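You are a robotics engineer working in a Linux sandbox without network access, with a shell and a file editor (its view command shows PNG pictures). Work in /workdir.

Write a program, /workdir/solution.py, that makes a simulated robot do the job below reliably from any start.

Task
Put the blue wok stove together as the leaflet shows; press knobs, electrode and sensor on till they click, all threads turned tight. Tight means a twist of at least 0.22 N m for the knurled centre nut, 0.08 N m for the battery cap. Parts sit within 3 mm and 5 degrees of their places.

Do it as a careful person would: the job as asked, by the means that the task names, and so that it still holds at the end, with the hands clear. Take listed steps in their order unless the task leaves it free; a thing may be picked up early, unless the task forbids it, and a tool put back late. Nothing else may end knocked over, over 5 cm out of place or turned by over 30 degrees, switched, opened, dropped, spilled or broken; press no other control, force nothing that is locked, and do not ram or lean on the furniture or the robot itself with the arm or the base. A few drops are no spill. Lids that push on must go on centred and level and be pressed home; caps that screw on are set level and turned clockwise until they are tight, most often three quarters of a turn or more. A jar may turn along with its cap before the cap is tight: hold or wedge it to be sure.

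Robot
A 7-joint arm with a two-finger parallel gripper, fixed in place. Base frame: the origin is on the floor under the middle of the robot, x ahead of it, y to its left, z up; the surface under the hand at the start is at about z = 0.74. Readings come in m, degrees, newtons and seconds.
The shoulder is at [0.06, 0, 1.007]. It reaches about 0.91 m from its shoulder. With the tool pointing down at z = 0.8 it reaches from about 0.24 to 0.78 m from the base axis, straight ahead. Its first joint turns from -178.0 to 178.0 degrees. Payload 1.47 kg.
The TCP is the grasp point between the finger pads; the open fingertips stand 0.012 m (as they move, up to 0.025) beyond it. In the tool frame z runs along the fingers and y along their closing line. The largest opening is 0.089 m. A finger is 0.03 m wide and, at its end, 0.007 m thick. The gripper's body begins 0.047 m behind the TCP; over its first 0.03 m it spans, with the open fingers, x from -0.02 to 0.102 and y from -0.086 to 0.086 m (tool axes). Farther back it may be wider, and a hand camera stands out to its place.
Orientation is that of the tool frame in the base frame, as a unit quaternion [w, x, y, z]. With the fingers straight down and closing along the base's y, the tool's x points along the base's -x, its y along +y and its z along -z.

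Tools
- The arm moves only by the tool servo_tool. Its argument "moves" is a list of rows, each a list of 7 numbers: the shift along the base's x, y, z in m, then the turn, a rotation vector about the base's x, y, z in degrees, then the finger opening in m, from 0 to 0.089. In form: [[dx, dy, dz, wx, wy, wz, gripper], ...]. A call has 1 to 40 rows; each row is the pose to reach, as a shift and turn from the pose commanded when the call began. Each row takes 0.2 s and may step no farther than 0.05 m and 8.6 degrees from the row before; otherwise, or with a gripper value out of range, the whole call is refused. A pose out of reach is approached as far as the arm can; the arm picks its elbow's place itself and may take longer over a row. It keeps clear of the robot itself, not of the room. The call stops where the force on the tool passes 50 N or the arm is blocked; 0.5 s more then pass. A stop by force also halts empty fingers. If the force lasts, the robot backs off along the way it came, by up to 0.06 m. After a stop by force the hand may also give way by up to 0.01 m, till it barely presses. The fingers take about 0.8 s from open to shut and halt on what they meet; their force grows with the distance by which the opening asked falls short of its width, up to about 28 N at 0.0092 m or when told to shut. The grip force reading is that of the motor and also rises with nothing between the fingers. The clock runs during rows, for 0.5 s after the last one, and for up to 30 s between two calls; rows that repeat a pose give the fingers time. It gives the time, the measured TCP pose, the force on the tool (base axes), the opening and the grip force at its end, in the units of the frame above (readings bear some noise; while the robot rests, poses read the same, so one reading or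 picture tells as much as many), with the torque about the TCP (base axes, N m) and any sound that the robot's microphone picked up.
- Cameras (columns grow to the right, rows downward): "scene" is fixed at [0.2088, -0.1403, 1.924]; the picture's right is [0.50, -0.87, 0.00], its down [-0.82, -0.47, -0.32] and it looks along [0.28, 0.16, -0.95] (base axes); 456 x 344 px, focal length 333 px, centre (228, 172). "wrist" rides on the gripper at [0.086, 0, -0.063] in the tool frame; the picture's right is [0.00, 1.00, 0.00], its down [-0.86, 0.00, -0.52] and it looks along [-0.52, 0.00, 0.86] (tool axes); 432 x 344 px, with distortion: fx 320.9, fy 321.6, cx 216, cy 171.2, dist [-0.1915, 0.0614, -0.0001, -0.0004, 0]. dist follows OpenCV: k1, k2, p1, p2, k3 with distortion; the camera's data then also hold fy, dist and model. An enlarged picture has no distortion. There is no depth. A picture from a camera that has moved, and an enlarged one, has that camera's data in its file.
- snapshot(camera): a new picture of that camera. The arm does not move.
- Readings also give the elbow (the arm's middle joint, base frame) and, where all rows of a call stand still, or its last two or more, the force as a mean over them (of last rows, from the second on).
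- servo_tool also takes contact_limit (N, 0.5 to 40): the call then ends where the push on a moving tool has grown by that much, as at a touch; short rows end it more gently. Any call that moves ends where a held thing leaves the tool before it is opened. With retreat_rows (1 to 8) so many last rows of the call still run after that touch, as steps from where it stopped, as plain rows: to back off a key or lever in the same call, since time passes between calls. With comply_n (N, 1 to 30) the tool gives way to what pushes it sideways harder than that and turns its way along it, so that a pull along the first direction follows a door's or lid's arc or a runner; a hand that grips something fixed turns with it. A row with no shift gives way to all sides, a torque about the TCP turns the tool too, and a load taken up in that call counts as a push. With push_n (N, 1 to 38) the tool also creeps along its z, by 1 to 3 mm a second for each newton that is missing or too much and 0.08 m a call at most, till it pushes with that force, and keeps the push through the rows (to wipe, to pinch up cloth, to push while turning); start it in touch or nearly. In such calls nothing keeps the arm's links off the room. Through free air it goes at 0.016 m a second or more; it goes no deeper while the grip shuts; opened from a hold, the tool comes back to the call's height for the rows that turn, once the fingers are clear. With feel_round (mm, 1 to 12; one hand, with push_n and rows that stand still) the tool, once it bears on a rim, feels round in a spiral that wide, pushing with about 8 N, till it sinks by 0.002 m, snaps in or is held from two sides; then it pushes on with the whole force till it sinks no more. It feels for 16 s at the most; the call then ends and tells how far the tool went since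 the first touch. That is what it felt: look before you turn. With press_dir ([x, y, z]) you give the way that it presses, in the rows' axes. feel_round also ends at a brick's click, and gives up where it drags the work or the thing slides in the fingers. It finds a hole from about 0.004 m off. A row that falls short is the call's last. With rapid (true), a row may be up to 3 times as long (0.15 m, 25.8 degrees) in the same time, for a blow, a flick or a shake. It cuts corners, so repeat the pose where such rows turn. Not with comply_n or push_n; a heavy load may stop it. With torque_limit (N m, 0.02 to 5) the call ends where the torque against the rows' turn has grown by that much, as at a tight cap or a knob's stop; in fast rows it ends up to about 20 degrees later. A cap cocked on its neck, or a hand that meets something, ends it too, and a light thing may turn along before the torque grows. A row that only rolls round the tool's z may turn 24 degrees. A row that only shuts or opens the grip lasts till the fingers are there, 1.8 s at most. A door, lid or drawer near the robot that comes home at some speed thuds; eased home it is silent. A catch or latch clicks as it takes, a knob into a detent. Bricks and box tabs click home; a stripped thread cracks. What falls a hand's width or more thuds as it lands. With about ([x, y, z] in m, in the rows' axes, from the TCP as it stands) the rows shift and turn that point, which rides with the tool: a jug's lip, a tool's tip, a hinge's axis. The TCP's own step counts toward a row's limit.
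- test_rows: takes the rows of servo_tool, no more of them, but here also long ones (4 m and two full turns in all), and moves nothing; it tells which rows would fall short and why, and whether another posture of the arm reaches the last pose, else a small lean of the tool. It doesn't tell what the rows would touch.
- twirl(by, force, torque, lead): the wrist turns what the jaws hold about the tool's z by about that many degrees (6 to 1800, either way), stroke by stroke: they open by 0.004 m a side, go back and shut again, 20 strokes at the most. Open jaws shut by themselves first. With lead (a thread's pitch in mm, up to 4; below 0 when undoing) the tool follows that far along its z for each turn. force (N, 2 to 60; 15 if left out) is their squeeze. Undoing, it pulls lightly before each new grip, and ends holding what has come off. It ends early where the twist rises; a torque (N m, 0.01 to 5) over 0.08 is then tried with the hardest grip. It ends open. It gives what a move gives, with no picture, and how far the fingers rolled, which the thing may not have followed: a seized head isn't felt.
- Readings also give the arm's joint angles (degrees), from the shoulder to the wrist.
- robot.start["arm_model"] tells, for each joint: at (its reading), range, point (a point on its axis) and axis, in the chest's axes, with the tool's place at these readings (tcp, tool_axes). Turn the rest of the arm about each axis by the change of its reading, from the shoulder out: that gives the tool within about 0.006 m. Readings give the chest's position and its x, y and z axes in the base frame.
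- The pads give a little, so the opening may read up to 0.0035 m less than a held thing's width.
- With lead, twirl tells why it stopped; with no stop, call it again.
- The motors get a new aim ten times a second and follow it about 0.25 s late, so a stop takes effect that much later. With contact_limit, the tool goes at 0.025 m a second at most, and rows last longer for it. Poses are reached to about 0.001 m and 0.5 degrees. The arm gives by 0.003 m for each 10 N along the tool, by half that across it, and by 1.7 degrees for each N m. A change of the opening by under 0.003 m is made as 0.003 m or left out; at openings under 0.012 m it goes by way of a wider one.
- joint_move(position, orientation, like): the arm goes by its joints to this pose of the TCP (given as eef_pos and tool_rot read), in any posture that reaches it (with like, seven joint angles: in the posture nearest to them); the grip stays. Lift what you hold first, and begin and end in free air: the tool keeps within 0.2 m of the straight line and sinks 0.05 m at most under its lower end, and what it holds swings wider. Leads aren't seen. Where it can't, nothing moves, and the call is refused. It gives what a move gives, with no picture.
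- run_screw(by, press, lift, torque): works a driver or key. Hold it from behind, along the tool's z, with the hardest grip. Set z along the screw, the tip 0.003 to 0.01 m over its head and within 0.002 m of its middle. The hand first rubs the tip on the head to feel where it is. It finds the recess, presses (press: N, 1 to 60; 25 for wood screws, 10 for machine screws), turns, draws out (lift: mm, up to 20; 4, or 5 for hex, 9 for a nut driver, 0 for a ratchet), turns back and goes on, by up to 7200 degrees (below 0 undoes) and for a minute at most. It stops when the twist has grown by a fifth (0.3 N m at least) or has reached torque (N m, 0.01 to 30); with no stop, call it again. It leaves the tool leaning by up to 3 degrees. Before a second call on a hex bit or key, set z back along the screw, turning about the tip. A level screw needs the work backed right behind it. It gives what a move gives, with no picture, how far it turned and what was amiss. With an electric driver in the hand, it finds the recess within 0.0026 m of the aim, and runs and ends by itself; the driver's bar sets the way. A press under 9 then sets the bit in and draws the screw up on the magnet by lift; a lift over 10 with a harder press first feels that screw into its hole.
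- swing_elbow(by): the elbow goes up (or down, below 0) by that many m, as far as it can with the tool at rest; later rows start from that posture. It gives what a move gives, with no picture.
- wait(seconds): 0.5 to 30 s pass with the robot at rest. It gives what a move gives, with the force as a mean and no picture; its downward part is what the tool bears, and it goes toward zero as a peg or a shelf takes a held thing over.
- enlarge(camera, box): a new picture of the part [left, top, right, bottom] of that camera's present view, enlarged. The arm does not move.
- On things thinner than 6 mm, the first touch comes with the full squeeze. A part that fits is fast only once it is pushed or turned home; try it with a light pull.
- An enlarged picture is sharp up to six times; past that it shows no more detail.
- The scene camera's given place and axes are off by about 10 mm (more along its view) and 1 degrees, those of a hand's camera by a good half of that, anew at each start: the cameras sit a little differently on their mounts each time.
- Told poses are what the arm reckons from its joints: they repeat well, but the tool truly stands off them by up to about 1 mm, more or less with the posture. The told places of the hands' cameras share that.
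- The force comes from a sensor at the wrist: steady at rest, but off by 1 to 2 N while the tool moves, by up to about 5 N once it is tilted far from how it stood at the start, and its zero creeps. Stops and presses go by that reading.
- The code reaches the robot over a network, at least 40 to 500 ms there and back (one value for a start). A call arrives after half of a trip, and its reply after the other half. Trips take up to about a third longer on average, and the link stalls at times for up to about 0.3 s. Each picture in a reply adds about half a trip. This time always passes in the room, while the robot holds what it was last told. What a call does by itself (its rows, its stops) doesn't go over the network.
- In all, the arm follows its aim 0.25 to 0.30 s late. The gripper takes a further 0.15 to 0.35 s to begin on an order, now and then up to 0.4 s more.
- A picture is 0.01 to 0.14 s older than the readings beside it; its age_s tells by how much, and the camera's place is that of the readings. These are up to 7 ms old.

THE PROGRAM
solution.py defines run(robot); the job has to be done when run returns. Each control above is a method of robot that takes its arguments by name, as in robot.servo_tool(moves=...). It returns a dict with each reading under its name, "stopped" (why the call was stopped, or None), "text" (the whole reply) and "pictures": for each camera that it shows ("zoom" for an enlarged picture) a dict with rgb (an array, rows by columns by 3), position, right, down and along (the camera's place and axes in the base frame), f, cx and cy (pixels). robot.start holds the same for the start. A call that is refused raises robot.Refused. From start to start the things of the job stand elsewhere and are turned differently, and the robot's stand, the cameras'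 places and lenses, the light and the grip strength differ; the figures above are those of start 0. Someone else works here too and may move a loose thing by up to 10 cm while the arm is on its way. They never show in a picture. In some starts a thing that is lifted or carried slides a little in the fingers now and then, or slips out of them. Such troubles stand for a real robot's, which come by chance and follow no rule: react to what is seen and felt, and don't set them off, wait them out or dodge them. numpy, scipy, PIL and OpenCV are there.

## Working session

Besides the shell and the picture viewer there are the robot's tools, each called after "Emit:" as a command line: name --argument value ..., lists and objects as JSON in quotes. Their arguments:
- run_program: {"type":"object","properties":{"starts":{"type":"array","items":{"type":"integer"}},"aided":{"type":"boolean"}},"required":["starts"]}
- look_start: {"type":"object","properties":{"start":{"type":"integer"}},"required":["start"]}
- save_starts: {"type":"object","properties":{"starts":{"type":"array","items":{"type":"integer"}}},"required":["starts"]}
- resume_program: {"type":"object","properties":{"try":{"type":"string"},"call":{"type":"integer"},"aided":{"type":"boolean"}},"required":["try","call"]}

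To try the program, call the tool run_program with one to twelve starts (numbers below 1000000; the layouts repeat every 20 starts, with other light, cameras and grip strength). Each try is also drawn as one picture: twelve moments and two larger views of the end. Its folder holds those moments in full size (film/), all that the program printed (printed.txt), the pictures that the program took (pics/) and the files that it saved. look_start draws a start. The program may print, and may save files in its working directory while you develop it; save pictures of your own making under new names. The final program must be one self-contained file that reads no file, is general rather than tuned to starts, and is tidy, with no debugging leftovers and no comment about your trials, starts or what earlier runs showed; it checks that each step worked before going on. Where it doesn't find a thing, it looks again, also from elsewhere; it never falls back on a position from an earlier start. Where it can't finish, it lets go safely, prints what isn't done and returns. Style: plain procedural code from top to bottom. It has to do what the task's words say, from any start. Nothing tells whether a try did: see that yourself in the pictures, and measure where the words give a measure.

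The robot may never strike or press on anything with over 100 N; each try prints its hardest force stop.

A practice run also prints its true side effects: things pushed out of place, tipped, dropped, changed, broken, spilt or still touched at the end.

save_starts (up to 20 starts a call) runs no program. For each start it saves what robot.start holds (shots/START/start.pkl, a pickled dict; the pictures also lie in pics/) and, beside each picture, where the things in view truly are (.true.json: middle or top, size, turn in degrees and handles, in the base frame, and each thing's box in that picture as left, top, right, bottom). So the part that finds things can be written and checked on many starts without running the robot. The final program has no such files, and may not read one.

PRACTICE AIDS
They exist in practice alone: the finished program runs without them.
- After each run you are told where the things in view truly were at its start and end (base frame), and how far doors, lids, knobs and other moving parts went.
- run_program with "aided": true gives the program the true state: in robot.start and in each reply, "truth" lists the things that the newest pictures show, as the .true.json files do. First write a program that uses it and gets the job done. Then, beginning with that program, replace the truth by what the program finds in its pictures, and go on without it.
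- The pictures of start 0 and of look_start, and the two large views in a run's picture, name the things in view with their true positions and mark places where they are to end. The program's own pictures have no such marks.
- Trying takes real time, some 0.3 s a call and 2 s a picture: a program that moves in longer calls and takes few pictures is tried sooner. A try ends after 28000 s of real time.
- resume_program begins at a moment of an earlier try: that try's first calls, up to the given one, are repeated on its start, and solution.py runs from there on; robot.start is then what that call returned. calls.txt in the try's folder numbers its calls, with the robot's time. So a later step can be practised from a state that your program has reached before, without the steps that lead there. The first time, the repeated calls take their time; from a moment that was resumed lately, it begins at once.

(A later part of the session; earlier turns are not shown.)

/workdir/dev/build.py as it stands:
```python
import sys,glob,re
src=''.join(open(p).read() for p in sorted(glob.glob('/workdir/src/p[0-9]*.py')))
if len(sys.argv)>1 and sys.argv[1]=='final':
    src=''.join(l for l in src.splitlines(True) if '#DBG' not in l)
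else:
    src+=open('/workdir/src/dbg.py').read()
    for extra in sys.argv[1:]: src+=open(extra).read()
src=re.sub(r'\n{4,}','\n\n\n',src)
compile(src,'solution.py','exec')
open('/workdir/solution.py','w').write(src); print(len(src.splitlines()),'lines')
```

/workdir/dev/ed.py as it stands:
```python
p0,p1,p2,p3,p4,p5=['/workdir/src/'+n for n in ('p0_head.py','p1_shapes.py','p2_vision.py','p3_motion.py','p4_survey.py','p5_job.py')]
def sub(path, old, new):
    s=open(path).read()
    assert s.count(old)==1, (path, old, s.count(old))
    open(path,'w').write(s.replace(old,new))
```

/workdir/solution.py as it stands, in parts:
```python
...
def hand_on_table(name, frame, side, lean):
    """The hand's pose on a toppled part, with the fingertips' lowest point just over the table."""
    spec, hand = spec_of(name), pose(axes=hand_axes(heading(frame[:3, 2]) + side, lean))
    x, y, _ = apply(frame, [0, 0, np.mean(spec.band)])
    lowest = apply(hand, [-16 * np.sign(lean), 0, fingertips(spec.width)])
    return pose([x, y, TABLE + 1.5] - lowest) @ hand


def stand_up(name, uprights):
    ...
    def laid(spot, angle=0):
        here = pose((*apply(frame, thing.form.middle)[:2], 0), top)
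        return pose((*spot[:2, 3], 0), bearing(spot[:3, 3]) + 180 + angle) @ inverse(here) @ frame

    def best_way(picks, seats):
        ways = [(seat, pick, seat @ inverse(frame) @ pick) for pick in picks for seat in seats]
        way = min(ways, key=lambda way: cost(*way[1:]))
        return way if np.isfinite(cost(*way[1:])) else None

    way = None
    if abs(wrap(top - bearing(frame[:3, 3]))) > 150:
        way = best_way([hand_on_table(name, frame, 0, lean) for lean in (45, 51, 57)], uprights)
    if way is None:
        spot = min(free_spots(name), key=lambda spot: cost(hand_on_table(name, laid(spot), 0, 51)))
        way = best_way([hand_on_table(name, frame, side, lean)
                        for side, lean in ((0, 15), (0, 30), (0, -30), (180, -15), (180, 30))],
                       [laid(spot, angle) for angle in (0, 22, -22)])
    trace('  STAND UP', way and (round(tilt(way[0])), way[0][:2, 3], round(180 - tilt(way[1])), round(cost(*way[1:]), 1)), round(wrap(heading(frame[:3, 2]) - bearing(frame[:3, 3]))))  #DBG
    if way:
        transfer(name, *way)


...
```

```bash
cd /workdir && cat > tmp/e.py <<'E'
exec(open('/workdir/dev/ed.py').read())
sub(p5,'''        way = best_way([hand_on_table(name, frame, side, lean)
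                        for side, lean in ((0, 15), (0, 30), (0, -30), (180, -15), (180, 30))],
                       [laid(spot, angle) for angle in (0, 22, -22)])
''','''        picks = [hand_on_table(name, frame, side, lean)
                 for side, lean in ((0, 15), (0, 30), (0, -30), (180, -15), (180, 30))]
        way = best_way(picks, [laid(spot)]) or best_way(picks, [laid(spot, 22), laid(spot, -22)])
''')
E
python3 tmp/e.py && python3 dev/build.py final && python3 dev/lint.py 100; grep -n -i "dbg\|trace\|truth\|pickle\|open(" solution.py; sed -n 1,312p solution.py
```

```text
2009 lines
undefined set()
state never read set() never set set()
"""Puts the blue wok stove together as its leaflet shows.

Everything is measured with the wrist camera, by fitting models of the parts to its pictures.
Lengths are in mm and angles in degrees; a pose is a 4 x 4 matrix in the robot's base frame.
"""
from types import SimpleNamespace

import cv2
import numpy as np
from scipy.optimize import least_squares
from scipy.spatial import cKDTree
from scipy.spatial.transform import Rotation

TABLE = 740.0


# ---------------------------------------------------------------------------------------------
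# Poses
# ---------------------------------------------------------------------------------------------

def turn(vector):
    """The rotation matrix of a rotation vector."""
    return Rotation.from_rotvec(vector, degrees=True).as_matrix()


def turn_between(a, b):
    """The rotation vector that takes the axes of pose a to those of pose b."""
    return Rotation.from_matrix(b[:3, :3] @ a[:3, :3].T).as_rotvec(degrees=True)


def pose(place=(0, 0, 0), yaw=0.0, axes=np.eye(3)):
    """A pose at a place, with the given axes turned by yaw about the vertical."""
    matrix = np.eye(4)
    matrix[:3, :3] = turn([0, 0, yaw]) @ axes
    matrix[:3, 3] = place
    return matrix


def step(change):
    """The pose that shifts by change[:3] and turns by the rotation vector change[3:]."""
    return pose(change[:3], axes=turn(change[3:]))


def raised(frame, height):
    return pose((0, 0, height)) @ frame


def inverse(frame):
    return np.linalg.inv(frame)


def apply(frame, points):
    return np.asarray(points, float) @ frame[:3, :3].T + frame[:3, 3]


def length(vectors):
    return np.linalg.norm(vectors, axis=-1)


def wrap(angle):
    return (angle + 180) % 360 - 180


def heading(vector):
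    return float(np.degrees(np.arctan2(vector[1], vector[0])))


def towards(angle):
    return np.array([np.cos(np.radians(angle)), np.sin(np.radians(angle)), 0.0])


def tilt(frame):
    """The angle between a pose's z axis and the vertical."""
    return float(np.degrees(np.arccos(np.clip(frame[2, 2], -1, 1))))


def grid(*ranges):
    """Every combination of the given values, one to a row."""
    return np.stack(np.meshgrid(*ranges, indexing="ij"), -1).reshape(-1, len(ranges)).astype(float)


def spread(half, spacing):
    """Evenly spaced values from -half to half, with zero among them."""
    count = int(round(half / spacing))
    return np.arange(-count, count + 1) * spacing


# ---------------------------------------------------------------------------------------------
# Shapes: every thing is made of turned and extruded solids
# ---------------------------------------------------------------------------------------------

WOOD, BLUE, BRASS, BRIGHT, GREY, BLACK, RED, ORANGE, GREEN, PINE, LIT_GREEN = range(11)
MIRROR = -1
CELLS_PER_MM = 4
FLAT = np.array([[1.0, 0, 0], [0, 0, -1], [0, 1, 0]])


def section_map(outline):
    """A bitmap of what lies well inside an outline, and the place of its first cell."""
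    corner = outline.min(0) - 1
    cells = (outline - corner) * CELLS_PER_MM
    bitmap = np.zeros(np.ceil(cells.max(0)[::-1]).astype(int) + 5, np.uint8)
    cv2.fillPoly(bitmap, [np.round(cells).astype(np.int32)], 1)
    return cv2.erode(bitmap, np.ones((5, 5), np.uint8)) > 0, corner


def sides_of(outline):
    """Start, end and outward normal of each side of an anticlockwise outline, and whether the
    side begins at a sharp corner."""
    ends = np.roll(outline, -1, 0)
    along = (ends - outline) / length(ends - outline)[:, None]
    sharp = (along * np.roll(along, 1, 0)).sum(1) < np.cos(np.radians(28))
    return zip(outline, ends, along[:, ::-1] * [1, -1], sharp)


def points_between(a, b, spacing):
    count = max(1, round(float(length(b - a)) / spacing))
    return a + (b - a) * ((np.arange(count) + 0.5) / count)[:, None]


def circle(radius, height, count):
    """Points on a level circle round the z axis, and the outward direction at each."""
    out = np.array([towards(angle) for angle in (np.arange(count) + 0.5) * 360 / count])
    return out * radius + [0, 0, height], out


def turned(section, x=0.0, y=0.0):
    """A solid of revolution. Its section lists radius, height and the paint of the next side."""
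    outline = np.array([corner[:2] for corner in section], float)
    edges, skin, walls = [], [], []
    for (a, b, normal, sharp), (_, _, paint) in zip(sides_of(outline), section):
        if max(a[0], b[0]) == 0:
            continue
        if sharp and a[0] > 1:
            points, out = circle(a[0], a[1], max(12, round(8 * a[0] ** 0.5)))
            edges += [[*p, -o[1], o[0], 0] for p, o in zip(points, out)]
        if normal[0] > 0.5:
            walls += [[*p, *normal] for p in points_between(a, b, 2.5)]
        for radius, height in points_between(a, b, 6):
            points, out = circle(radius, height, max(8, round(radius * 0.8)))
            skin += [[*p, *(o[:2] * normal[0]), normal[1], paint] for p, o in zip(points, out)]
    return solid(pose((x, y, 0)), outline, None, edges, skin, walls)


def extruded(outline, thickness, paint, frame=np.eye(4), crisp=True):
    """A plate whose outline lies in the x-z plane of a frame; soft edges are not modelled."""
    outline = np.array(outline, float)
    half = thickness / 2
    edges, skin = [], []
    for a, b, normal, sharp in sides_of(outline):
        across = points_between(np.array([-half]), np.array([half]), 5)[:, 0]
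        edges += [[u, y, v, -normal[1], 0, normal[0]]
                  for u, v in points_between(a, b, 3) for y in (-half, half)]
        edges += [[a[0], y, a[1], 0, 1, 0] for y in across if sharp]
        skin += [[u, y, v, normal[0], 0, normal[1], paint]
                 for u, v in points_between(a, b, 6) for y in across]
    spacing = 5 if np.ptp(outline, axis=0).max() < 120 else 10
    for u, v in grid(*[np.arange(low + spacing / 2, high, spacing)
                       for low, high in zip(outline.min(0), outline.max(0))]):
        if cv2.pointPolygonTest(outline.astype(np.float32), (u, v), True) > 1.5:
            skin += [[u, side * half, v, 0, side, 0, paint] for side in (-1, 1)]
    return solid(frame, outline, half, edges if crisp else [], skin, [])


def solid(frame, outline, half, edges, skin, walls):
    bitmap, corner = section_map(outline)
    edges, skin = np.reshape(edges, (-1, 6)), np.reshape(skin, (-1, 7))
    for rows in (edges, skin):
        rows[:, :3], rows[:, 3:6] = apply(frame, rows[:, :3]), rows[:, 3:6] @ frame[:3, :3].T
    middle = (skin[:, :3].min(0) + skin[:, :3].max(0)) / 2
    return SimpleNamespace(frame=frame, bitmap=bitmap, corner=corner, half=half, edges=edges,
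                           skin=skin, walls=np.reshape(walls, (-1, 4)), middle=middle,
                           radius=length(skin[:, :3] - middle).max() + 4)


def slab(x, y, z, paint, frame=np.eye(4), crisp=True, rounding=0.0):
    """A level block that spans the given ranges, with its upright corners rounded."""
    outline = [(cx + rounding * towards(angle)[0], cy + rounding * towards(angle)[1])
               for quarter, (cx, cy) in enumerate([
                   (x[1] - rounding, -y[0] - rounding), (x[0] + rounding, -y[0] - rounding),
                   (x[0] + rounding, -y[1] + rounding), (x[1] - rounding, -y[1] + rounding)])
               for angle in 90 * quarter + np.linspace(0, 90, 5 if rounding else 1)]
    return extruded(outline, z[1] - z[0], paint, frame @ pose((0, 0, np.mean(z)), axes=FLAT), crisp)


def shape(*solids):
    """A thing made of solids, without the edges and skin that lie inside one of them."""
    edges = np.vstack([s.edges for s in solids])
    skin = np.vstack([s.skin for s in solids])
    covered = np.zeros(len(skin), bool)
    for s in solids:
        covered |= inside(s, skin[:, :3] + skin[:, 3:6])
    skin = skin[~covered]
    hull = np.vstack([skin[:, :3], edges[:, :3]])
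    return SimpleNamespace(solids=solids, edges=edges, skin=skin, hull=hull,
                           middle=(hull.min(0) + hull.max(0)) / 2, height=hull[:, 2].max(),
                           radius=length(hull[:, :2]).max())


def inside(body, points):
    """Which of the points, given in the frame of its thing, lie inside a solid."""
    x, y, z = np.moveaxis(apply(inverse(body.frame), points), -1, 0)
    u = np.hypot(x, y) if body.half is None else x
    rows, columns = body.bitmap.shape
    hit = body.bitmap[
        np.clip(np.round((z - body.corner[1]) * CELLS_PER_MM), 0, rows - 1).astype(int),
        np.clip(np.round((u - body.corner[0]) * CELLS_PER_MM), 0, columns - 1).astype(int)]
    return hit if body.half is None else hit & (np.abs(y) < body.half - 0.4)


def with_faint_rims(form):
    """A round thing with only a few points on its wider rims."""
    edges = form.edges[length(form.edges[:, :2]) > 5][::2]
    return SimpleNamespace(**{**vars(form), "edges": edges})


def probe_shape(paint):
    return shape(turned([(0, 0, MIRROR), (3, 0, MIRROR), (3, 11, paint), (6.5, 11, paint),
                         (6.5, 42, paint), (4, 46, MIRROR), (1.5, 46, MIRROR), (1.5, 56, MIRROR),
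                         (0, 56, MIRROR)]))


def ring_shape(inner, outer, height, chamfer):
    return shape(turned([(inner, 0, BRASS), (outer, 0, MIRROR), (outer, height - chamfer, BRASS),
                         (outer - chamfer, height, BRASS), (inner, height, MIRROR)]))


SOCKETS = {"electrode": (0, 78), "sensor": (0, -78)}
VALVES = [(-155, 85), (-155, 29), (-155, -27)]
TUBE = (-155, -86)
SLOTS = [pose(114 * towards(angle), angle) for angle in (45, -45, 135, -135)]


def stove_shape():
    """The stove's origin is on the table under its stud; x points to its back."""
    solids = [
        slab((-187, 120), (-120, 120), (0, 40), BLUE, crisp=False, rounding=22),
        turned([(0, 39, BLACK), (92.7, 39, BLACK), (92.7, 45.5, BLACK), (0, 45.5, BLACK)]),
        turned([(0, 44, MIRROR), (8, 44, MIRROR), (8, 90, MIRROR), (6, 93, MIRROR),
                (6, 101, MIRROR), (5, 103.4, BRASS), (0, 103.4, BRASS)]),
        turned([(8.75, 39, BLACK), (10.85, 39, BLACK), (10.85, 72, BLACK), (8.75, 72, BLACK)],
               *TUBE)]
    for (x, y), paint in zip(SOCKETS.values(), (BRIGHT, ORANGE)):
        solids.append(turned([(4.1, 44, paint), (9, 44, paint), (9, 63.5, paint),
                              (4.1, 63.5, MIRROR)], x, y))
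    for x, y in VALVES:
        solids.append(turned([(0, 39, MIRROR), (9, 39, MIRROR), (9, 46, BRASS), (3, 46, MIRROR),
                              (3, 58, MIRROR), (2, 60, BRASS), (0, 60, BRASS)], x, y))
    for slot in SLOTS:
        block = slab((-14.7, 14.7), (-7.7, 7.7), (39, 66), BLUE, slot)
        mouth = slab((-12.1, 12.1), (-5.05, 5.05), (65, 66), BLUE, slot).edges
        block.edges = np.vstack([block.edges, mouth[mouth[:, 2] > 65.9]])
        block.skin[block.skin[:, 5] > 0.5, 6] = MIRROR
        solids.append(block)
    return shape(*solids)


def leaflet_shape():
    """A folded card; its origin is the middle of its front foot and x points to its back."""
    outline = [(-212, 0), (212, 0), (212, 315), (-212, 315)]
    front = extruded(outline, 1, BRIGHT, step([0, 0, 0, 0, 30, 0]) @ pose(yaw=90))
    front.skin[front.skin[:, 2] > 70, 6] = MIRROR
    back = extruded(outline, 1, MIRROR, step([315, 0, 0, 0, -30, 0]) @ pose(yaw=90), crisp=False)
    return shape(front, back)


RACK_PLACES = [pose((0, y, 12)) for y in (-54, -18, 18, 54)]
HOLDER_PLACES = [pose((x, 0, 8)) for x in (-50, 0, 50)]

SHAPES = {
    "stove": stove_shape(),
    "pan": shape(turned([(8.75, 0, BRIGHT), (65.8, 0, MIRROR), (65.8, 17.6, BRIGHT),
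                         (62.3, 18, MIRROR), (62.3, 3.2, BRIGHT), (8.75, 3.2, MIRROR)])),
    "collar": shape(turned([(10.25, 0, BRIGHT), (15, 0, MIRROR), (15, 17.1, BRIGHT),
                            (14.2, 18, BRIGHT), (10.25, 18, MIRROR)])),
    "burner": shape(turned([(8.5, 0, GREY), (60.75, 0, GREY), (60.75, 11, GREY), (45.5, 11, GREY),
                            (45.5, 15, GREY), (17.75, 15, GREY), (17.75, 27.7, GREY),
                            (8.5, 28, MIRROR)])),
    "nut": shape(turned([(0, 0, BRASS), (16.8, 0, MIRROR), (16.8, 13, BRASS), (16.25, 14, BRASS),
                         (11, 14, MIRROR), (11, 19.5, BRASS), (9.5, 21, BRASS), (0, 21, BRASS)])),
    "small ring": ring_shape(19, 28, 20, 0.8),
    "large ring": ring_shape(47, 61, 26, 0.8),
    "burner cap": shape(turned([(0, 0, BLACK), (21, 0, BLACK), (21, 13, BLACK), (12, 15, BLACK),
                                (0, 16, BLACK)])),
    "electrode": probe_shape(BRIGHT),
    "sensor": probe_shape(ORANGE),
    "shield": shape(turned([(93.5, 0, BLUE), (97.6, 0, BLUE), (97.6, 59.7, BLUE),
                            (93.5, 60, BLUE)])),
    "support": shape(extruded([(-10, 0), (10, 0), (10, 77.5), (27, 95.5), (27, 101), (24, 102.7),
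                               (10, 100), (-10, 98), (-57.5, 88.5), (-60.5, 86), (-60.5, 82.7),
                               (-57.5, 80.7), (-10, 78.5)], 6, BLACK)),
    "battery": shape(turned([(0, 0, BRIGHT), (7, 0, GREEN), (7, 34, MIRROR), (7, 49, BRIGHT),
                             (0, 50, BRIGHT)])),
    "battery cap": shape(turned([(0, 0, BLACK), (14.8, 0, BLACK), (14.8, 31, BLACK),
                                 (11, 34, BLACK), (0, 34, BLACK)])),
    "knob": shape(turned([(0, 0, RED), (16.7, 0, RED), (16.7, 18.5, RED), (16, 19.7, RED),
                          (8, 21.5, RED), (0, 22, RED)])),
    "leaflet": leaflet_shape(),
    "holder": shape(slab((-71, 71), (-21.5, 21.5), (0, 19), PINE, rounding=5)),
    "rack": shape(slab((-71, 27), (-67, 67), (0, 12), PINE),
                  *[slab((-14.7, 14.7), (-7.7, 7.7), (-1, 22), PINE, place, crisp=False)
                    for place in RACK_PLACES]),
}


# These can topple. Lying on their sides, they show their long outlines far better than their rims.
SLENDER = ["electrode", "sensor", "battery", "battery cap"]
SHAPES.update({f"lying {name}": with_faint_rims(SHAPES[name]) for name in SLENDER})

# A support that has fallen flat is held by its leg, and so counts as a kind of its own.
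FALLEN = "fallen support"
SHAPES[FALLEN] = SHAPES["lying support"] = SHAPES["support"]
```

Emit:
run_program --starts '[150,151,152,153,154,155,156,157,158,159,160,161]'

```text
start 150: the program ran to its end; ended at 1182 s after 599 calls; force stops 0; side effects: none; picture: runs/036_start150/film.png
truly, at the start (base frame, m): wok stove body middle [0.478, 0.135, 0.792], turned -91.0 degrees; drip pan middle [0.425, 0.374, 0.749], turned -112.0 degrees; air collar middle [0.342, 0.494, 0.749], turned 2.0 degrees; burner body middle [0.536, -0.076, 0.754], turned -92.0 degrees; large flame ring middle [0.387, 0.635, 0.753], turned -86.0 degrees; small flame ring middle [0.606, 0.317, 0.75], turned -42.0 degrees; burner cap middle [0.399, -0.031, 0.748], turned 17.0 degrees; wind shield middle [0.718, 0.52, 0.77], turned -136.0 degrees; pan support middle [0.693, -0.202, 0.803], turned -22.0 degrees; pan support middle [0.679, -0.235, 0.803], turned -22.0 degrees; pan support middle [0.665, -0.268, 0.803], turned -22.0 degrees; pan support middle [0.652, -0.302, 0.803], turned -22.0 degrees; knurled centre nut middle [0.418, -0.287, 0.75], turned -164.0 degrees; spark electrode middle [0.529, -0.18, 0.776], turned -107.0 degrees; flame sensor middle [0.515, -0.227, 0.776], turned -107.0 degrees; battery cap middle [0.296, -0.053, 0.757], turned 115.0 degrees
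truly, at the end (base frame, m): wok stove body middle [0.478, 0.135, 0.792], turned -91.0 degrees; drip pan middle [0.503, 0.134, 0.795], turned -143.0 degrees; burner body middle [0.504, 0.135, 0.821], turned -66.0 degrees; large flame ring middle [0.504, 0.134, 0.832], turned -55.0 degrees; small flame ring middle [0.505, 0.135, 0.833], turned -69.0 degrees; burner cap middle [0.505, 0.135, 0.857], turned 96.0 degrees; wind shield middle [0.505, 0.133, 0.81], turned -96.0 degrees; pan support middle [0.435, 0.067, 0.831], turned -136.0 degrees; pan support middle [0.574, 0.201, 0.831], turned 44.0 degrees; pan support middle [0.572, 0.065, 0.831], turned -46.0 degrees; pan support middle [0.438, 0.204, 0.831], turned 134.0 degrees; spark electrode middle [0.506, 0.212, 0.82], turned 4.0 degrees; flame sensor middle [0.503, 0.056, 0.82], turned 9.0 degrees; battery cap middle [0.348, 0.051, 0.821], turned 172.0 degrees; valve knob middle [0.351, 0.222, 0.797], turned -130.0 degrees; valve knob middle [0.35, 0.166, 0.797], turned 172.0 degrees
The stove is put together.

start 151: the program ran to its end; ended at 1284 s after 612 calls; force stops 0; side effects: none; picture: runs/036_start151/film.png
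truly, at the start (base frame, m): wok stove body middle [0.434, -0.321, 0.792], turned -135.0 degrees; drip pan middle [0.527, -0.113, 0.749], turned -140.0 degrees; air collar middle [0.413, -0.082, 0.749], turned 131.0 degrees; burner body middle [0.399, -0.714, 0.754], turned -40.0 degrees; large flame ring middle [0.654, 0.116, 0.753], turned 38.0 degrees; small flame ring middle [0.613, -0.213, 0.75], turned -140.0 degrees; burner cap middle [0.256, -0.381, 0.748], turned -104.0 degrees; wind shield middle [0.787, -0.15, 0.77], turned -132.0 degrees; igniter battery middle [0.077, -0.668, 0.765], turned -65.0 degrees; pan support middle [0.258, -0.612, 0.803], turned -45.0 degrees; pan support middle [0.232, -0.638, 0.803], turned -45.0 degrees; pan support middle [0.207, -0.663, 0.803], turned -45.0 degrees; pan support middle [0.181, -0.689, 0.803], turned -45.0 degrees; knurled centre nut middle [0.127, -0.756, 0.75], turned 39.0 degrees; spark electrode middle [0.127, -0.389, 0.776], turned -117.0 degrees; flame sensor middle [0.103, -0.434, 0.776], turned -117.0 degrees
truly, at the end (base frame, m): wok stove body middle [0.434, -0.321, 0.792], turned -135.0 degrees; drip pan middle [0.452, -0.34, 0.795], turned -155.0 degrees; burner body middle [0.453, -0.339, 0.821], turned -17.0 degrees; large flame ring middle [0.453, -0.339, 0.832], turned 3.0 degrees; small flame ring middle [0.454, -0.339, 0.833], turned -115.0 degrees; burner cap middle [0.452, -0.339, 0.857], turned -39.0 degrees; wind shield middle [0.453, -0.339, 0.81], turned -158.0 degrees; pan support middle [0.549, -0.339, 0.831], turned 0.0 degrees; pan support middle [0.452, -0.436, 0.831], turned -90.0 degrees; pan support middle [0.452, -0.243, 0.831], turned 90.0 degrees; pan support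 middle [0.356, -0.339, 0.831], turned -180.0 degrees; spark electrode middle [0.508, -0.284, 0.82], turned 11.0 degrees; flame sensor middle [0.398, -0.394, 0.82], turned -170.0 degrees; battery cap middle [0.282, -0.29, 0.821], turned 160.0 degrees; valve knob middle [0.324, -0.249, 0.797], turned -75.0 degrees; valve knob middle [0.364, -0.209, 0.797], turned 82.0 degrees
The stove is put together.

start 152: the program ran to its end; ended at 530 s after 528 calls; force stops 0; side effects: none; picture: runs/036_start152/film.png
truly, at the start (base frame, m): wok stove body middle [0.508, 0.027, 0.792], turned -89.0 degrees; drip pan middle [0.363, 0.259, 0.749], turned -87.0 degrees; air collar middle [0.54, 0.225, 0.749], turned 48.0 degrees; burner body middle [0.558, -0.182, 0.754], turned -87.0 degrees; large flame ring middle [0.39, 0.473, 0.753], turned 147.0 degrees; small flame ring middle [0.627, 0.22, 0.75], turned -74.0 degrees; burner cap middle [0.47, -0.322, 0.748], turned -100.0 degrees; wind shield middle [0.697, 0.439, 0.77], turned 46.0 degrees; igniter battery middle [0.427, -0.134, 0.765], turned 163.0 degrees; pan support middle [0.619, -0.301, 0.803], turned -8.0 degrees; pan support middle [0.614, -0.337, 0.803], turned -8.0 degrees; pan support middle [0.609, -0.373, 0.803], turned -8.0 degrees; pan support middle [0.604, -0.408, 0.803], turned -8.0 degrees; knurled centre nut middle [0.423, -0.181, 0.75], turned -116.0 degrees; battery cap middle [0.353, -0.452, 0.757], turned 154.0 degrees; valve knob middle [0.361, -0.167, 0.751], turned -87.0 degrees
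truly, at the end (base frame, m): wok stove body middle [0.508, 0.027, 0.792], turned -89.0 degrees; drip pan middle [0.534, 0.026, 0.795], turned -111.0 degrees; air collar middle [0.558, 0.196, 0.754], turned 31.0 degrees; burner body middle [0.558, -0.182, 0.754], turned -87.0 degrees; large flame ring middle [0.39, 0.473, 0.753], turned 147.0 degrees; small flame ring middle [0.627, 0.22, 0.75], turned -74.0 degrees; burner cap middle [0.47, -0.322, 0.748], turned -100.0 degrees; wind shield middle [0.697, 0.439, 0.77], turned 46.0 degrees; igniter battery middle [0.427, -0.134, 0.765], turned 163.0 degrees; pan support middle [0.619, -0.301, 0.803], turned -8.0 degrees; pan support middle [0.614, -0.337, 0.803], turned -8.0 degrees; pan support middle [0.609, -0.373, 0.803], turned -8.0 degrees; pan support middle [0.604, -0.408, 0.803], turned -8.0 degrees; knurled centre nut middle [0.423, -0.181, 0.75], turned -116.0 degrees; spark electrode middle [0.383, -0.28, 0.776], turned -92.0 degrees; flame sensor middle [0.381, -0.33, 0.776], turned -92.0 degrees
Not done: collar, burner, nut, large ring, small ring, burner cap, electrode, sensor, shield, support 1, support 2, support 3, support 4, battery, battery cap, knob 1, knob 2, knob 3

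start 153: the program ran to its end; ended at 1132 s after 599 calls; force stops 0; side effects: none; picture: runs/036_start153/film.png
truly, at the start (base frame, m): wok stove body middle [0.5, 0.043, 0.792], turned -92.0 degrees; drip pan middle [0.401, 0.283, 0.749], turned -97.0 degrees; air collar middle [0.507, 0.259, 0.749], turned -89.0 degrees; burner body middle [0.565, -0.172, 0.754], turned -6.0 degrees; large flame ring middle [0.353, 0.445, 0.753], turned -81.0 degrees; small flame ring middle [0.602, 0.25, 0.75], turned -48.0 degrees; burner cap middle [0.409, -0.158, 0.748], turned 75.0 degrees; wind shield middle [0.674, 0.466, 0.77], turned -29.0 degrees; pan support middle [0.706, -0.295, 0.803], turned -31.0 degrees; pan support middle [0.687, -0.326, 0.803], turned -31.0 degrees; pan support middle [0.669, -0.357, 0.803], turned -31.0 degrees; pan support middle [0.65, -0.388, 0.803], turned -31.0 degrees; knurled centre nut middle [0.278, -0.013, 0.75], turned -73.0 degrees; spark electrode middle [0.409, -0.246, 0.776], turned -88.0 degrees; flame sensor middle [0.411, -0.296, 0.776], turned -88.0 degrees; battery cap middle [0.334, -0.307, 0.757], turned 87.0 degrees
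truly, at the end (base frame, m): wok stove body middle [0.5, 0.043, 0.792], turned -92.0 degrees; drip pan middle [0.526, 0.041, 0.795], turned -125.0 degrees; burner body middle [0.526, 0.042, 0.821], turned 18.0 degrees; large flame ring middle [0.527, 0.042, 0.832], turned 151.0 degrees; small flame ring middle [0.526, 0.041, 0.833], turned -66.0 degrees; burner cap middle [0.526, 0.042, 0.857], turned 103.0 degrees; wind shield middle [0.527, 0.041, 0.81], turned -37.0 degrees; pan support middle [0.455, -0.024, 0.831], turned -137.0 degrees; pan support middle [0.46, 0.112, 0.831], turned 133.0 degrees; pan support middle [0.597, 0.107, 0.831], turned 43.0 degrees; pan support middle [0.592, -0.029, 0.831], turned -47.0 degrees; spark electrode middle [0.529, 0.12, 0.82], turned 33.0 degrees; flame sensor middle [0.524, -0.036, 0.82], turned -142.0 degrees; battery cap middle [0.368, -0.039, 0.821], turned -178.0 degrees; valve knob middle [0.374, 0.132, 0.797], turned -86.0 degrees; valve knob middle [0.372, 0.076, 0.797], turned -5.0 degrees
The stove is put together.

start 154: the program ran to its end; ended at 1260 s after 591 calls; force stops 0; side effects: none; picture: runs/036_start154/film.png
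truly, at the start (base frame, m): wok stove body middle [0.484, 0.23, 0.792], turned -90.0 degrees; drip pan middle [0.357, 0.447, 0.749], turned -84.0 degrees; air collar middle [0.693, 0.309, 0.749], turned -2.0 degrees; burner body middle [0.546, 0.016, 0.754], turned -105.0 degrees; large flame ring middle [0.379, 0.605, 0.753], turned 177.0 degrees; small flame ring middle [0.493, 0.465, 0.75], turned -82.0 degrees; burner cap middle [0.388, 0.037, 0.748], turned -168.0 degrees; wind shield middle [0.693, 0.61, 0.77], turned 174.0 degrees; igniter battery middle [0.688, 0.117, 0.765], turned 48.0 degrees; pan support middle [0.67, -0.109, 0.803], turned 7.0 degrees; pan support middle [0.674, -0.145, 0.803], turned 7.0 degrees; pan support middle [0.678, -0.18, 0.803], turned 7.0 degrees; pan support middle [0.682, -0.216, 0.803], turned 7.0 degrees; knurled centre nut middle [0.689, 0.182, 0.75], turned -16.0 degrees; spark electrode middle [0.412, -0.045, 0.776], turned -82.0 degrees; flame sensor middle [0.419, -0.094, 0.776], turned -82.0 degrees
truly, at the end (base frame, m): wok stove body middle [0.484, 0.23, 0.792], turned -90.0 degrees; drip pan middle [0.51, 0.229, 0.795], turned -114.0 degrees; burner body middle [0.51, 0.231, 0.821], turned -81.0 degrees; large flame ring middle [0.51, 0.231, 0.832], turned -168.0 degrees; small flame ring middle [0.509, 0.23, 0.833], turned -72.0 degrees; burner cap middle [0.51, 0.23, 0.857], turned -139.0 degrees; wind shield middle [0.51, 0.231, 0.81], turned 116.0 degrees; pan support middle [0.578, 0.298, 0.831], turned 45.0 degrees; pan support middle [0.578, 0.162, 0.831], turned -45.0 degrees; pan support middle [0.442, 0.298, 0.831], turned 135.0 degrees; pan support middle [0.442, 0.162, 0.831], turned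 -135.0 degrees; spark electrode middle [0.51, 0.308, 0.82], turned 14.0 degrees; flame sensor middle [0.51, 0.152, 0.82], turned 25.0 degrees; battery cap middle [0.355, 0.144, 0.821], turned 39.0 degrees; valve knob middle [0.355, 0.315, 0.797], turned 92.0 degrees; valve knob middle [0.355, 0.259, 0.797], turned -22.0 degrees
The stove is put together.

start 155: the program ran to its end; ended at 1317 s after 606 calls; force stops 0; side effects: none; picture: runs/036_start155/film.png
truly, at the start (base frame, m): wok stove body middle [0.464, 0.017, 0.792], turned -88.0 degrees; drip pan middle [0.412, 0.305, 0.749], turned -107.0 degrees; air collar middle [0.526, 0.257, 0.749], turned -4.0 degrees; burner body middle [0.544, -0.191, 0.754], turned -91.0 degrees; large flame ring middle [0.361, 0.502, 0.753], turned -37.0 degrees; small flame ring middle [0.596, 0.198, 0.75], turned 79.0 degrees; burner cap middle [0.36, -0.161, 0.748], turned -154.0 degrees; wind shield middle [0.674, 0.425, 0.77], turned -10.0 degrees; igniter battery middle [0.482, -0.404, 0.765], turned -133.0 degrees; pan support middle [0.637, -0.289, 0.803], turned 6.0 degrees; pan support middle [0.641, -0.324, 0.803], turned 6.0 degrees; pan support middle [0.645, -0.36, 0.803], turned 6.0 degrees; pan support middle [0.649, -0.396, 0.803], turned 6.0 degrees; knurled centre nut middle [0.541, -0.478, 0.75], turned -39.0 degrees; spark electrode middle [0.373, -0.276, 0.776], turned -75.0 degrees; flame sensor middle [0.386, -0.324, 0.776], turned -75.0 degrees
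truly, at the end (base frame, m): wok stove body middle [0.464, 0.017, 0.792], turned -88.0 degrees; drip pan middle [0.49, 0.017, 0.795], turned -131.0 degrees; burner body middle [0.49, 0.018, 0.821], turned -66.0 degrees; large flame ring middle [0.491, 0.019, 0.832], turned -40.0 degrees; small flame ring middle [0.491, 0.019, 0.833], turned 76.0 degrees; burner cap middle [0.49, 0.018, 0.857], turned -108.0 degrees; wind shield middle [0.49, 0.018, 0.81], turned -34.0 degrees; pan support middle [0.556, 0.088, 0.831], turned 47.0 degrees; pan support middle [0.56, -0.049, 0.831], turned -43.0 degrees; pan support middle [0.42, 0.084, 0.831], turned 137.0 degrees; pan support middle [0.424, -0.052, 0.831], turned -133.0 degrees; spark electrode middle [0.488, 0.096, 0.82], turned 56.0 degrees; flame sensor middle [0.493, -0.06, 0.82], turned -118.0 degrees; battery cap middle [0.338, -0.073, 0.821], turned 64.0 degrees; valve knob middle [0.332, 0.097, 0.797], turned 114.0 degrees; valve knob middle [0.334, 0.041, 0.797], turned 121.0 degrees
The stove is put together.

start 156: the program ran to its end; ended at 1392 s after 709 calls; force stops 0; side effects: none; picture: runs/036_start156/film.png
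truly, at the start (base frame, m): wok stove body middle [0.475, -0.275, 0.792], turned -135.0 degrees; drip pan middle [0.557, 0.008, 0.749], turned 112.0 degrees; air collar middle [0.358, -0.093, 0.749], turned -124.0 degrees; burner body middle [0.36, -0.469, 0.754], turned -164.0 degrees; large flame ring middle [0.713, 0.148, 0.753], turned -55.0 degrees; small flame ring middle [0.686, -0.223, 0.75], turned -129.0 degrees; burner cap middle [0.081, -0.635, 0.748], turned -128.0 degrees; wind shield middle [0.813, -0.108, 0.77], turned 154.0 degrees; igniter battery middle [0.287, -0.35, 0.765], turned 0.0 degrees; pan support middle [0.273, -0.543, 0.803], turned -48.0 degrees; pan support middle [0.246, -0.567, 0.803], turned -48.0 degrees; pan support middle [0.219, -0.591, 0.803], turned -48.0 degrees; pan support middle [0.193, -0.615, 0.803], turned -48.0 degrees; knurled centre nut middle [0.214, -0.732, 0.75], turned 68.0 degrees; spark electrode middle [0.166, -0.396, 0.776], turned -123.0 degrees; flame sensor middle [0.139, -0.438, 0.776], turned -123.0 degrees
truly, at the end (base frame, m): wok stove body middle [0.475, -0.275, 0.792], turned -135.0 degrees; drip pan middle [0.493, -0.293, 0.795], turned 81.0 degrees; burner body middle [0.494, -0.294, 0.821], turned -148.0 degrees; large flame ring middle [0.493, -0.293, 0.832], turned -99.0 degrees; small flame ring middle [0.494, -0.293, 0.833], turned -174.0 degrees; burner cap middle [0.493, -0.294, 0.857], turned -70.0 degrees; wind shield middle [0.493, -0.292, 0.81], turned -171.0 degrees; pan support middle [0.59, -0.294, 0.831], turned 0.0 degrees; pan support middle [0.494, -0.391, 0.831], turned -90.0 degrees; pan support middle [0.494, -0.197, 0.831], turned 90.0 degrees; pan support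 middle [0.397, -0.293, 0.831], turned 180.0 degrees; spark electrode middle [0.549, -0.238, 0.82], turned -5.0 degrees; flame sensor middle [0.438, -0.349, 0.82], turned 0.0 degrees; battery cap middle [0.323, -0.244, 0.821], turned -114.0 degrees; valve knob middle [0.444, -0.124, 0.797], turned -169.0 degrees; valve knob middle [0.405, -0.163, 0.797], turned -38.0 degrees
The stove is put together.

start 157: the program ran to its end; ended at 1279 s after 612 calls; force stops 0; side effects: none; picture: runs/036_start157/film.png
truly, at the start (base frame, m): wok stove body middle [0.527, 0.072, 0.792], turned -90.0 degrees; drip pan middle [0.408, 0.298, 0.749], turned -87.0 degrees; air collar middle [0.544, 0.238, 0.749], turned -35.0 degrees; burner body middle [0.689, -0.147, 0.754], turned 2.0 degrees; large flame ring middle [0.422, 0.498, 0.753], turned -91.0 degrees; small flame ring middle [0.723, 0.305, 0.75], turned 60.0 degrees; burner cap middle [0.527, -0.108, 0.748], turned -85.0 degrees; wind shield middle [0.69, 0.482, 0.77], turned 72.0 degrees; igniter battery middle [0.519, -0.209, 0.765], turned -60.0 degrees; pan support middle [0.622, -0.261, 0.803], turned -2.0 degrees; pan support middle [0.62, -0.297, 0.803], turned -2.0 degrees; pan support middle [0.619, -0.333, 0.803], turned -2.0 degrees; pan support middle [0.618, -0.369, 0.803], turned -2.0 degrees; knurled centre nut middle [0.576, -0.181, 0.75], turned 31.0 degrees; battery cap middle [0.838, -0.252, 0.757], turned -126.0 degrees; valve knob middle [0.45, -0.171, 0.751], turned 100.0 degrees
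truly, at the end (base frame, m): wok stove body middle [0.527, 0.072, 0.792], turned -90.0 degrees; drip pan middle [0.553, 0.072, 0.795], turned -112.0 degrees; burner body middle [0.553, 0.072, 0.821], turned 32.0 degrees; large flame ring middle [0.552, 0.072, 0.832], turned 159.0 degrees; small flame ring middle [0.554, 0.072, 0.833], turned 34.0 degrees; burner cap middle [0.553, 0.072, 0.857], turned -59.0 degrees; wind shield middle [0.553, 0.072, 0.81], turned 147.0 degrees; pan support middle [0.621, 0.14, 0.831], turned 45.0 degrees; pan support middle [0.621, 0.004, 0.831], turned -45.0 degrees; pan support middle [0.484, 0.141, 0.831], turned 135.0 degrees; pan support middle [0.485, 0.004, 0.831], turned -135.0 degrees; spark electrode middle [0.553, 0.15, 0.82], turned 25.0 degrees; flame sensor middle [0.553, -0.006, 0.82], turned -150.0 degrees; battery cap middle [0.398, -0.014, 0.821], turned -68.0 degrees; valve knob middle [0.398, 0.157, 0.797], turned 180.0 degrees; valve knob middle [0.398, 0.101, 0.797], turned -124.0 degrees
The stove is put together.

start 158: the program ran to its end; ended at 1198 s after 611 calls; force stops 0; side effects: none; picture: runs/036_start158/film.png
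truly, at the start (base frame, m): wok stove body middle [0.503, 0.083, 0.792], turned -88.0 degrees; drip pan middle [0.402, 0.313, 0.749], turned -92.0 degrees; air collar middle [0.513, 0.314, 0.749], turned -75.0 degrees; burner body middle [0.682, -0.132, 0.754], turned 178.0 degrees; large flame ring middle [0.379, 0.502, 0.753], turned -57.0 degrees; small flame ring middle [0.688, 0.264, 0.75], turned 102.0 degrees; burner cap middle [0.708, -0.333, 0.748], turned 148.0 degrees; wind shield middle [0.603, 0.503, 0.77], turned 178.0 degrees; pan support middle [0.615, -0.251, 0.803], turned 0.0 degrees; pan support middle [0.615, -0.287, 0.803], turned 0.0 degrees; pan support middle [0.615, -0.323, 0.803], turned 0.0 degrees; pan support middle [0.615, -0.359, 0.803], turned 0.0 degrees; knurled centre nut middle [0.567, -0.092, 0.75], turned -97.0 degrees; battery cap middle [0.474, -0.362, 0.757], turned -91.0 degrees; valve knob middle [0.552, -0.167, 0.751], turned 155.0 degrees; valve knob middle [0.51, -0.287, 0.751], turned 34.0 degrees
truly, at the end (base frame, m): wok stove body middle [0.503, 0.083, 0.792], turned -88.0 degrees; drip pan middle [0.529, 0.084, 0.795], turned -114.0 degrees; burner body middle [0.529, 0.084, 0.821], turned -156.0 degrees; large flame ring middle [0.529, 0.084, 0.832], turned -108.0 degrees; small flame ring middle [0.529, 0.084, 0.833], turned 96.0 degrees; burner cap middle [0.529, 0.084, 0.857], turned 135.0 degrees; wind shield middle [0.531, 0.083, 0.81], turned -164.0 degrees; pan support middle [0.596, 0.154, 0.831], turned 47.0 degrees; pan support middle [0.6, 0.018, 0.831], turned -43.0 degrees; pan support middle [0.459, 0.15, 0.831], turned 137.0 degrees; pan support middle [0.463, 0.014, 0.831], turned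 -133.0 degrees; spark electrode middle [0.527, 0.162, 0.82], turned 37.0 degrees; flame sensor middle [0.532, 0.006, 0.82], turned -138.0 degrees; battery cap middle [0.377, -0.006, 0.821], turned -1.0 degrees; valve knob middle [0.375, 0.053, 0.797], turned -142.0 degrees; valve knob middle [0.374, 0.109, 0.797], turned 20.0 degrees
The stove is put together.

start 159: the program ran to its end; ended at 1326 s after 636 calls; force stops 0; side effects: none; picture: runs/036_start159/film.png
truly, at the start (base frame, m): wok stove body middle [0.493, 0.095, 0.792], turned 86.0 degrees; drip pan middle [0.423, 0.366, 0.749], turned -19.0 degrees; air collar middle [0.563, 0.306, 0.749], turned -118.0 degrees; burner body middle [0.681, -0.162, 0.754], turned -99.0 degrees; large flame ring middle [0.402, 0.561, 0.753], turned -146.0 degrees; small flame ring middle [0.671, 0.27, 0.75], turned 98.0 degrees; burner cap middle [0.563, -0.091, 0.748], turned 79.0 degrees; wind shield middle [0.651, 0.481, 0.77], turned -168.0 degrees; igniter battery middle [0.74, -0.354, 0.765], turned 161.0 degrees; pan support middle [0.625, -0.262, 0.803], turned -2.0 degrees; pan support middle [0.623, -0.298, 0.803], turned -2.0 degrees; pan support middle [0.622, -0.334, 0.803], turned -2.0 degrees; pan support middle [0.621, -0.37, 0.803], turned -2.0 degrees; knurled centre nut middle [0.426, -0.075, 0.75], turned 138.0 degrees; battery cap middle [0.623, -0.47, 0.757], turned 0.0 degrees; valve knob middle [0.493, -0.131, 0.751], turned 132.0 degrees
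truly, at the end (base frame, m): wok stove body middle [0.493, 0.095, 0.792], turned 86.0 degrees; drip pan middle [0.467, 0.097, 0.795], turned -48.0 degrees; burner body middle [0.468, 0.096, 0.821], turned -73.0 degrees; large flame ring middle [0.468, 0.097, 0.832], turned -131.0 degrees; small flame ring middle [0.466, 0.096, 0.833], turned 73.0 degrees; burner cap middle [0.467, 0.097, 0.857], turned 100.0 degrees; wind shield middle [0.467, 0.097, 0.81], turned -138.0 degrees; pan support middle [0.394, 0.033, 0.831], turned -139.0 degrees; pan support middle [0.404, 0.17, 0.831], turned 131.0 degrees; pan support middle [0.53, 0.024, 0.831], turned -49.0 degrees; pan support middle [0.54, 0.16, 0.831], turned 41.0 degrees; spark electrode middle [0.462, 0.019, 0.82], turned 32.0 degrees; flame sensor middle [0.472, 0.175, 0.82], turned 36.0 degrees; battery cap middle [0.628, 0.172, 0.821], turned 88.0 degrees; valve knob middle [0.616, 0.001, 0.797], turned 149.0 degrees; valve knob middle [0.624, 0.113, 0.797], turned -20.0 degrees
The stove is put together.

start 160: the program ran to its end; ended at 1193 s after 650 calls; force stops 0; side effects: none; picture: runs/036_start160/film.png
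truly, at the start (base frame, m): wok stove body middle [0.534, 0.03, 0.792], turned -90.0 degrees; drip pan middle [0.425, 0.277, 0.749], turned -9.0 degrees; air collar middle [0.546, 0.216, 0.749], turned -117.0 degrees; burner body middle [0.652, -0.185, 0.754], turned -91.0 degrees; large flame ring middle [0.417, 0.441, 0.753], turned 102.0 degrees; small flame ring middle [0.668, 0.218, 0.75], turned -83.0 degrees; burner cap middle [0.45, -0.138, 0.748], turned 16.0 degrees; wind shield middle [0.689, 0.395, 0.77], turned 23.0 degrees; igniter battery middle [0.553, -0.138, 0.765], turned -33.0 degrees; pan support middle [0.644, -0.34, 0.803], turned -15.0 degrees; pan support middle [0.635, -0.375, 0.803], turned -15.0 degrees; pan support middle [0.625, -0.409, 0.803], turned -15.0 degrees; pan support middle [0.616, -0.444, 0.803], turned -15.0 degrees; knurled centre nut middle [0.543, -0.247, 0.75], turned -177.0 degrees; spark electrode middle [0.45, -0.269, 0.776], turned -86.0 degrees; flame sensor middle [0.454, -0.319, 0.776], turned -86.0 degrees
truly, at the end (base frame, m): wok stove body middle [0.534, 0.03, 0.792], turned -90.0 degrees; drip pan middle [0.56, 0.029, 0.795], turned -28.0 degrees; burner body middle [0.56, 0.03, 0.821], turned -70.0 degrees; large flame ring middle [0.56, 0.03, 0.832], turned 33.0 degrees; small flame ring middle [0.561, 0.03, 0.833], turned -82.0 degrees; burner cap middle [0.561, 0.03, 0.857], turned 86.0 degrees; wind shield middle [0.559, 0.029, 0.81], turned -2.0 degrees; pan support middle [0.629, 0.098, 0.831], turned 45.0 degrees; pan support middle [0.629, -0.038, 0.831], turned -45.0 degrees; pan support middle [0.492, 0.098, 0.831], turned 135.0 degrees; pan support middle [0.492, -0.038, 0.831],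 turned -135.0 degrees; spark electrode middle [0.56, 0.108, 0.82], turned 40.0 degrees; flame sensor middle [0.56, -0.048, 0.82], turned -135.0 degrees; battery cap middle [0.405, -0.056, 0.821], turned -171.0 degrees; valve knob middle [0.405, 0.115, 0.797], turned -105.0 degrees; valve knob middle [0.405, 0.059, 0.797], turned 57.0 degrees
The stove is put together.

start 161: the program ran to its end; ended at 1286 s after 611 calls; force stops 0; side effects: none; picture: runs/036_start161/film.png
truly, at the start (base frame, m): wok stove body middle [0.502, -0.011, 0.792], turned -89.0 degrees; drip pan middle [0.414, 0.239, 0.749], turned -100.0 degrees; air collar middle [0.583, 0.144, 0.749], turned -2.0 degrees; burner body middle [0.563, -0.237, 0.754], turned -75.0 degrees; large flame ring middle [0.416, 0.408, 0.753], turned -91.0 degrees; small flame ring middle [0.71, 0.167, 0.75], turned -104.0 degrees; burner cap middle [0.567, -0.475, 0.748], turned -67.0 degrees; wind shield middle [0.617, 0.33, 0.77], turned -90.0 degrees; igniter battery middle [0.586, -0.39, 0.765], turned 166.0 degrees; pan support middle [0.759, -0.366, 0.803], turned -28.0 degrees; pan support middle [0.742, -0.398, 0.803], turned -28.0 degrees; pan support middle [0.725, -0.43, 0.803], turned -28.0 degrees; pan support middle [0.708, -0.462, 0.803], turned -28.0 degrees; knurled centre nut middle [0.355, -0.34, 0.75], turned -165.0 degrees; battery cap middle [0.538, -0.345, 0.757], turned -7.0 degrees; valve knob middle [0.358, -0.237, 0.751], turned 32.0 degrees
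truly, at the end (base frame, m): wok stove body middle [0.502, -0.011, 0.792], turned -89.0 degrees; drip pan middle [0.528, -0.01, 0.795], turned -150.0 degrees; burner body middle [0.527, -0.011, 0.821], turned -50.0 degrees; large flame ring middle [0.529, -0.011, 0.832], turned -84.0 degrees; small flame ring middle [0.527, -0.01, 0.833], turned -118.0 degrees; burner cap middle [0.528, -0.011, 0.857], turned -21.0 degrees; wind shield middle [0.528, -0.01, 0.81], turned -134.0 degrees; pan support middle [0.596, 0.059, 0.831], turned 46.0 degrees; pan support middle [0.598, -0.078, 0.831], turned -44.0 degrees; pan support middle [0.459, 0.057, 0.831], turned 136.0 degrees; pan support middle [0.461, -0.08, 0.831], turned -134.0 degrees; spark electrode middle [0.527, 0.067, 0.82], turned 56.0 degrees; flame sensor middle [0.53, -0.088, 0.82], turned -119.0 degrees; battery cap middle [0.375, -0.099, 0.821], turned 70.0 degrees; valve knob middle [0.373, 0.016, 0.797], turned 22.0 degrees; valve knob middle [0.372, 0.072, 0.797], turned 168.0 degrees
The stove is put together.
```

```bash
cd /workdir && cp solution.py tmp/solution_run036.py && rm -rf tmp/src_run036 && cp -r src tmp/src_run036 && ls runs/036_start152 runs/036_start152/pics | head -20; ls runs/036_start152/pics | wc -l; sed -n 58,112p runs/036_start152/calls.txt | cut -c1-210
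```

```text
runs/036_start152:
calls.txt
film
film.png
pics
printed.txt
solution.py

runs/036_start152/pics:
000_scene.json
000_scene.png
000_wrist.json
000_wrist.png
002_scene.json
002_scene.png
004_zoom.json
004_zoom.png
005_zoom.json
005_zoom.png
006_zoom.json
814
58 88.9 s servo_tool
59 90.0 s servo_tool
60 97.4 s servo_tool
61 99.0 s servo_tool
62 100.5 s servo_tool
63 100.8 s enlarge
64 101.3 s enlarge
65 105.0 s servo_tool
66 105.2 s enlarge
67 106.6 s servo_tool
68 108.5 s servo_tool
69 110.5 s servo_tool
70 110.7 s enlarge
71 113.0 s servo_tool
72 114.5 s servo_tool
73 116.9 s servo_tool
74 118.4 s joint_move
75 118.6 s enlarge
76 118.9 s enlarge
77 119.3 s enlarge
78 119.6 s enlarge
79 123.6 s joint_move
80 123.8 s enlarge
81 124.2 s enlarge
82 124.5 s enlarge
83 124.8 s enlarge
84 128.4 s joint_move
85 128.6 s enlarge
86 128.9 s enlarge
87 129.3 s enlarge
88 129.7 s enlarge
89 133.3 s joint_move
90 133.5 s enlarge
91 133.9 s enlarge
92 134.2 s enlarge
93 134.6 s enlarge
94 137.2 s joint_move
95 137.5 s enlarge
96 137.8 s enlarge
97 138.2 s enlarge
98 138.5 s enlarge
99 143.5 s joint_move
100 143.7 s enlarge
101 144.0 s enlarge
102 144.3 s enlarge
103 144.6 s enlarge
104 148.1 s joint_move
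105 148.3 s enlarge
106 148.6 s enlarge
107 149.0 s enlarge
108 149.3 s enlarge
109 152.1 s joint_move
110 152.3 s enlarge
111 152.7 s enlarge
112 153.0 s enlarge
```

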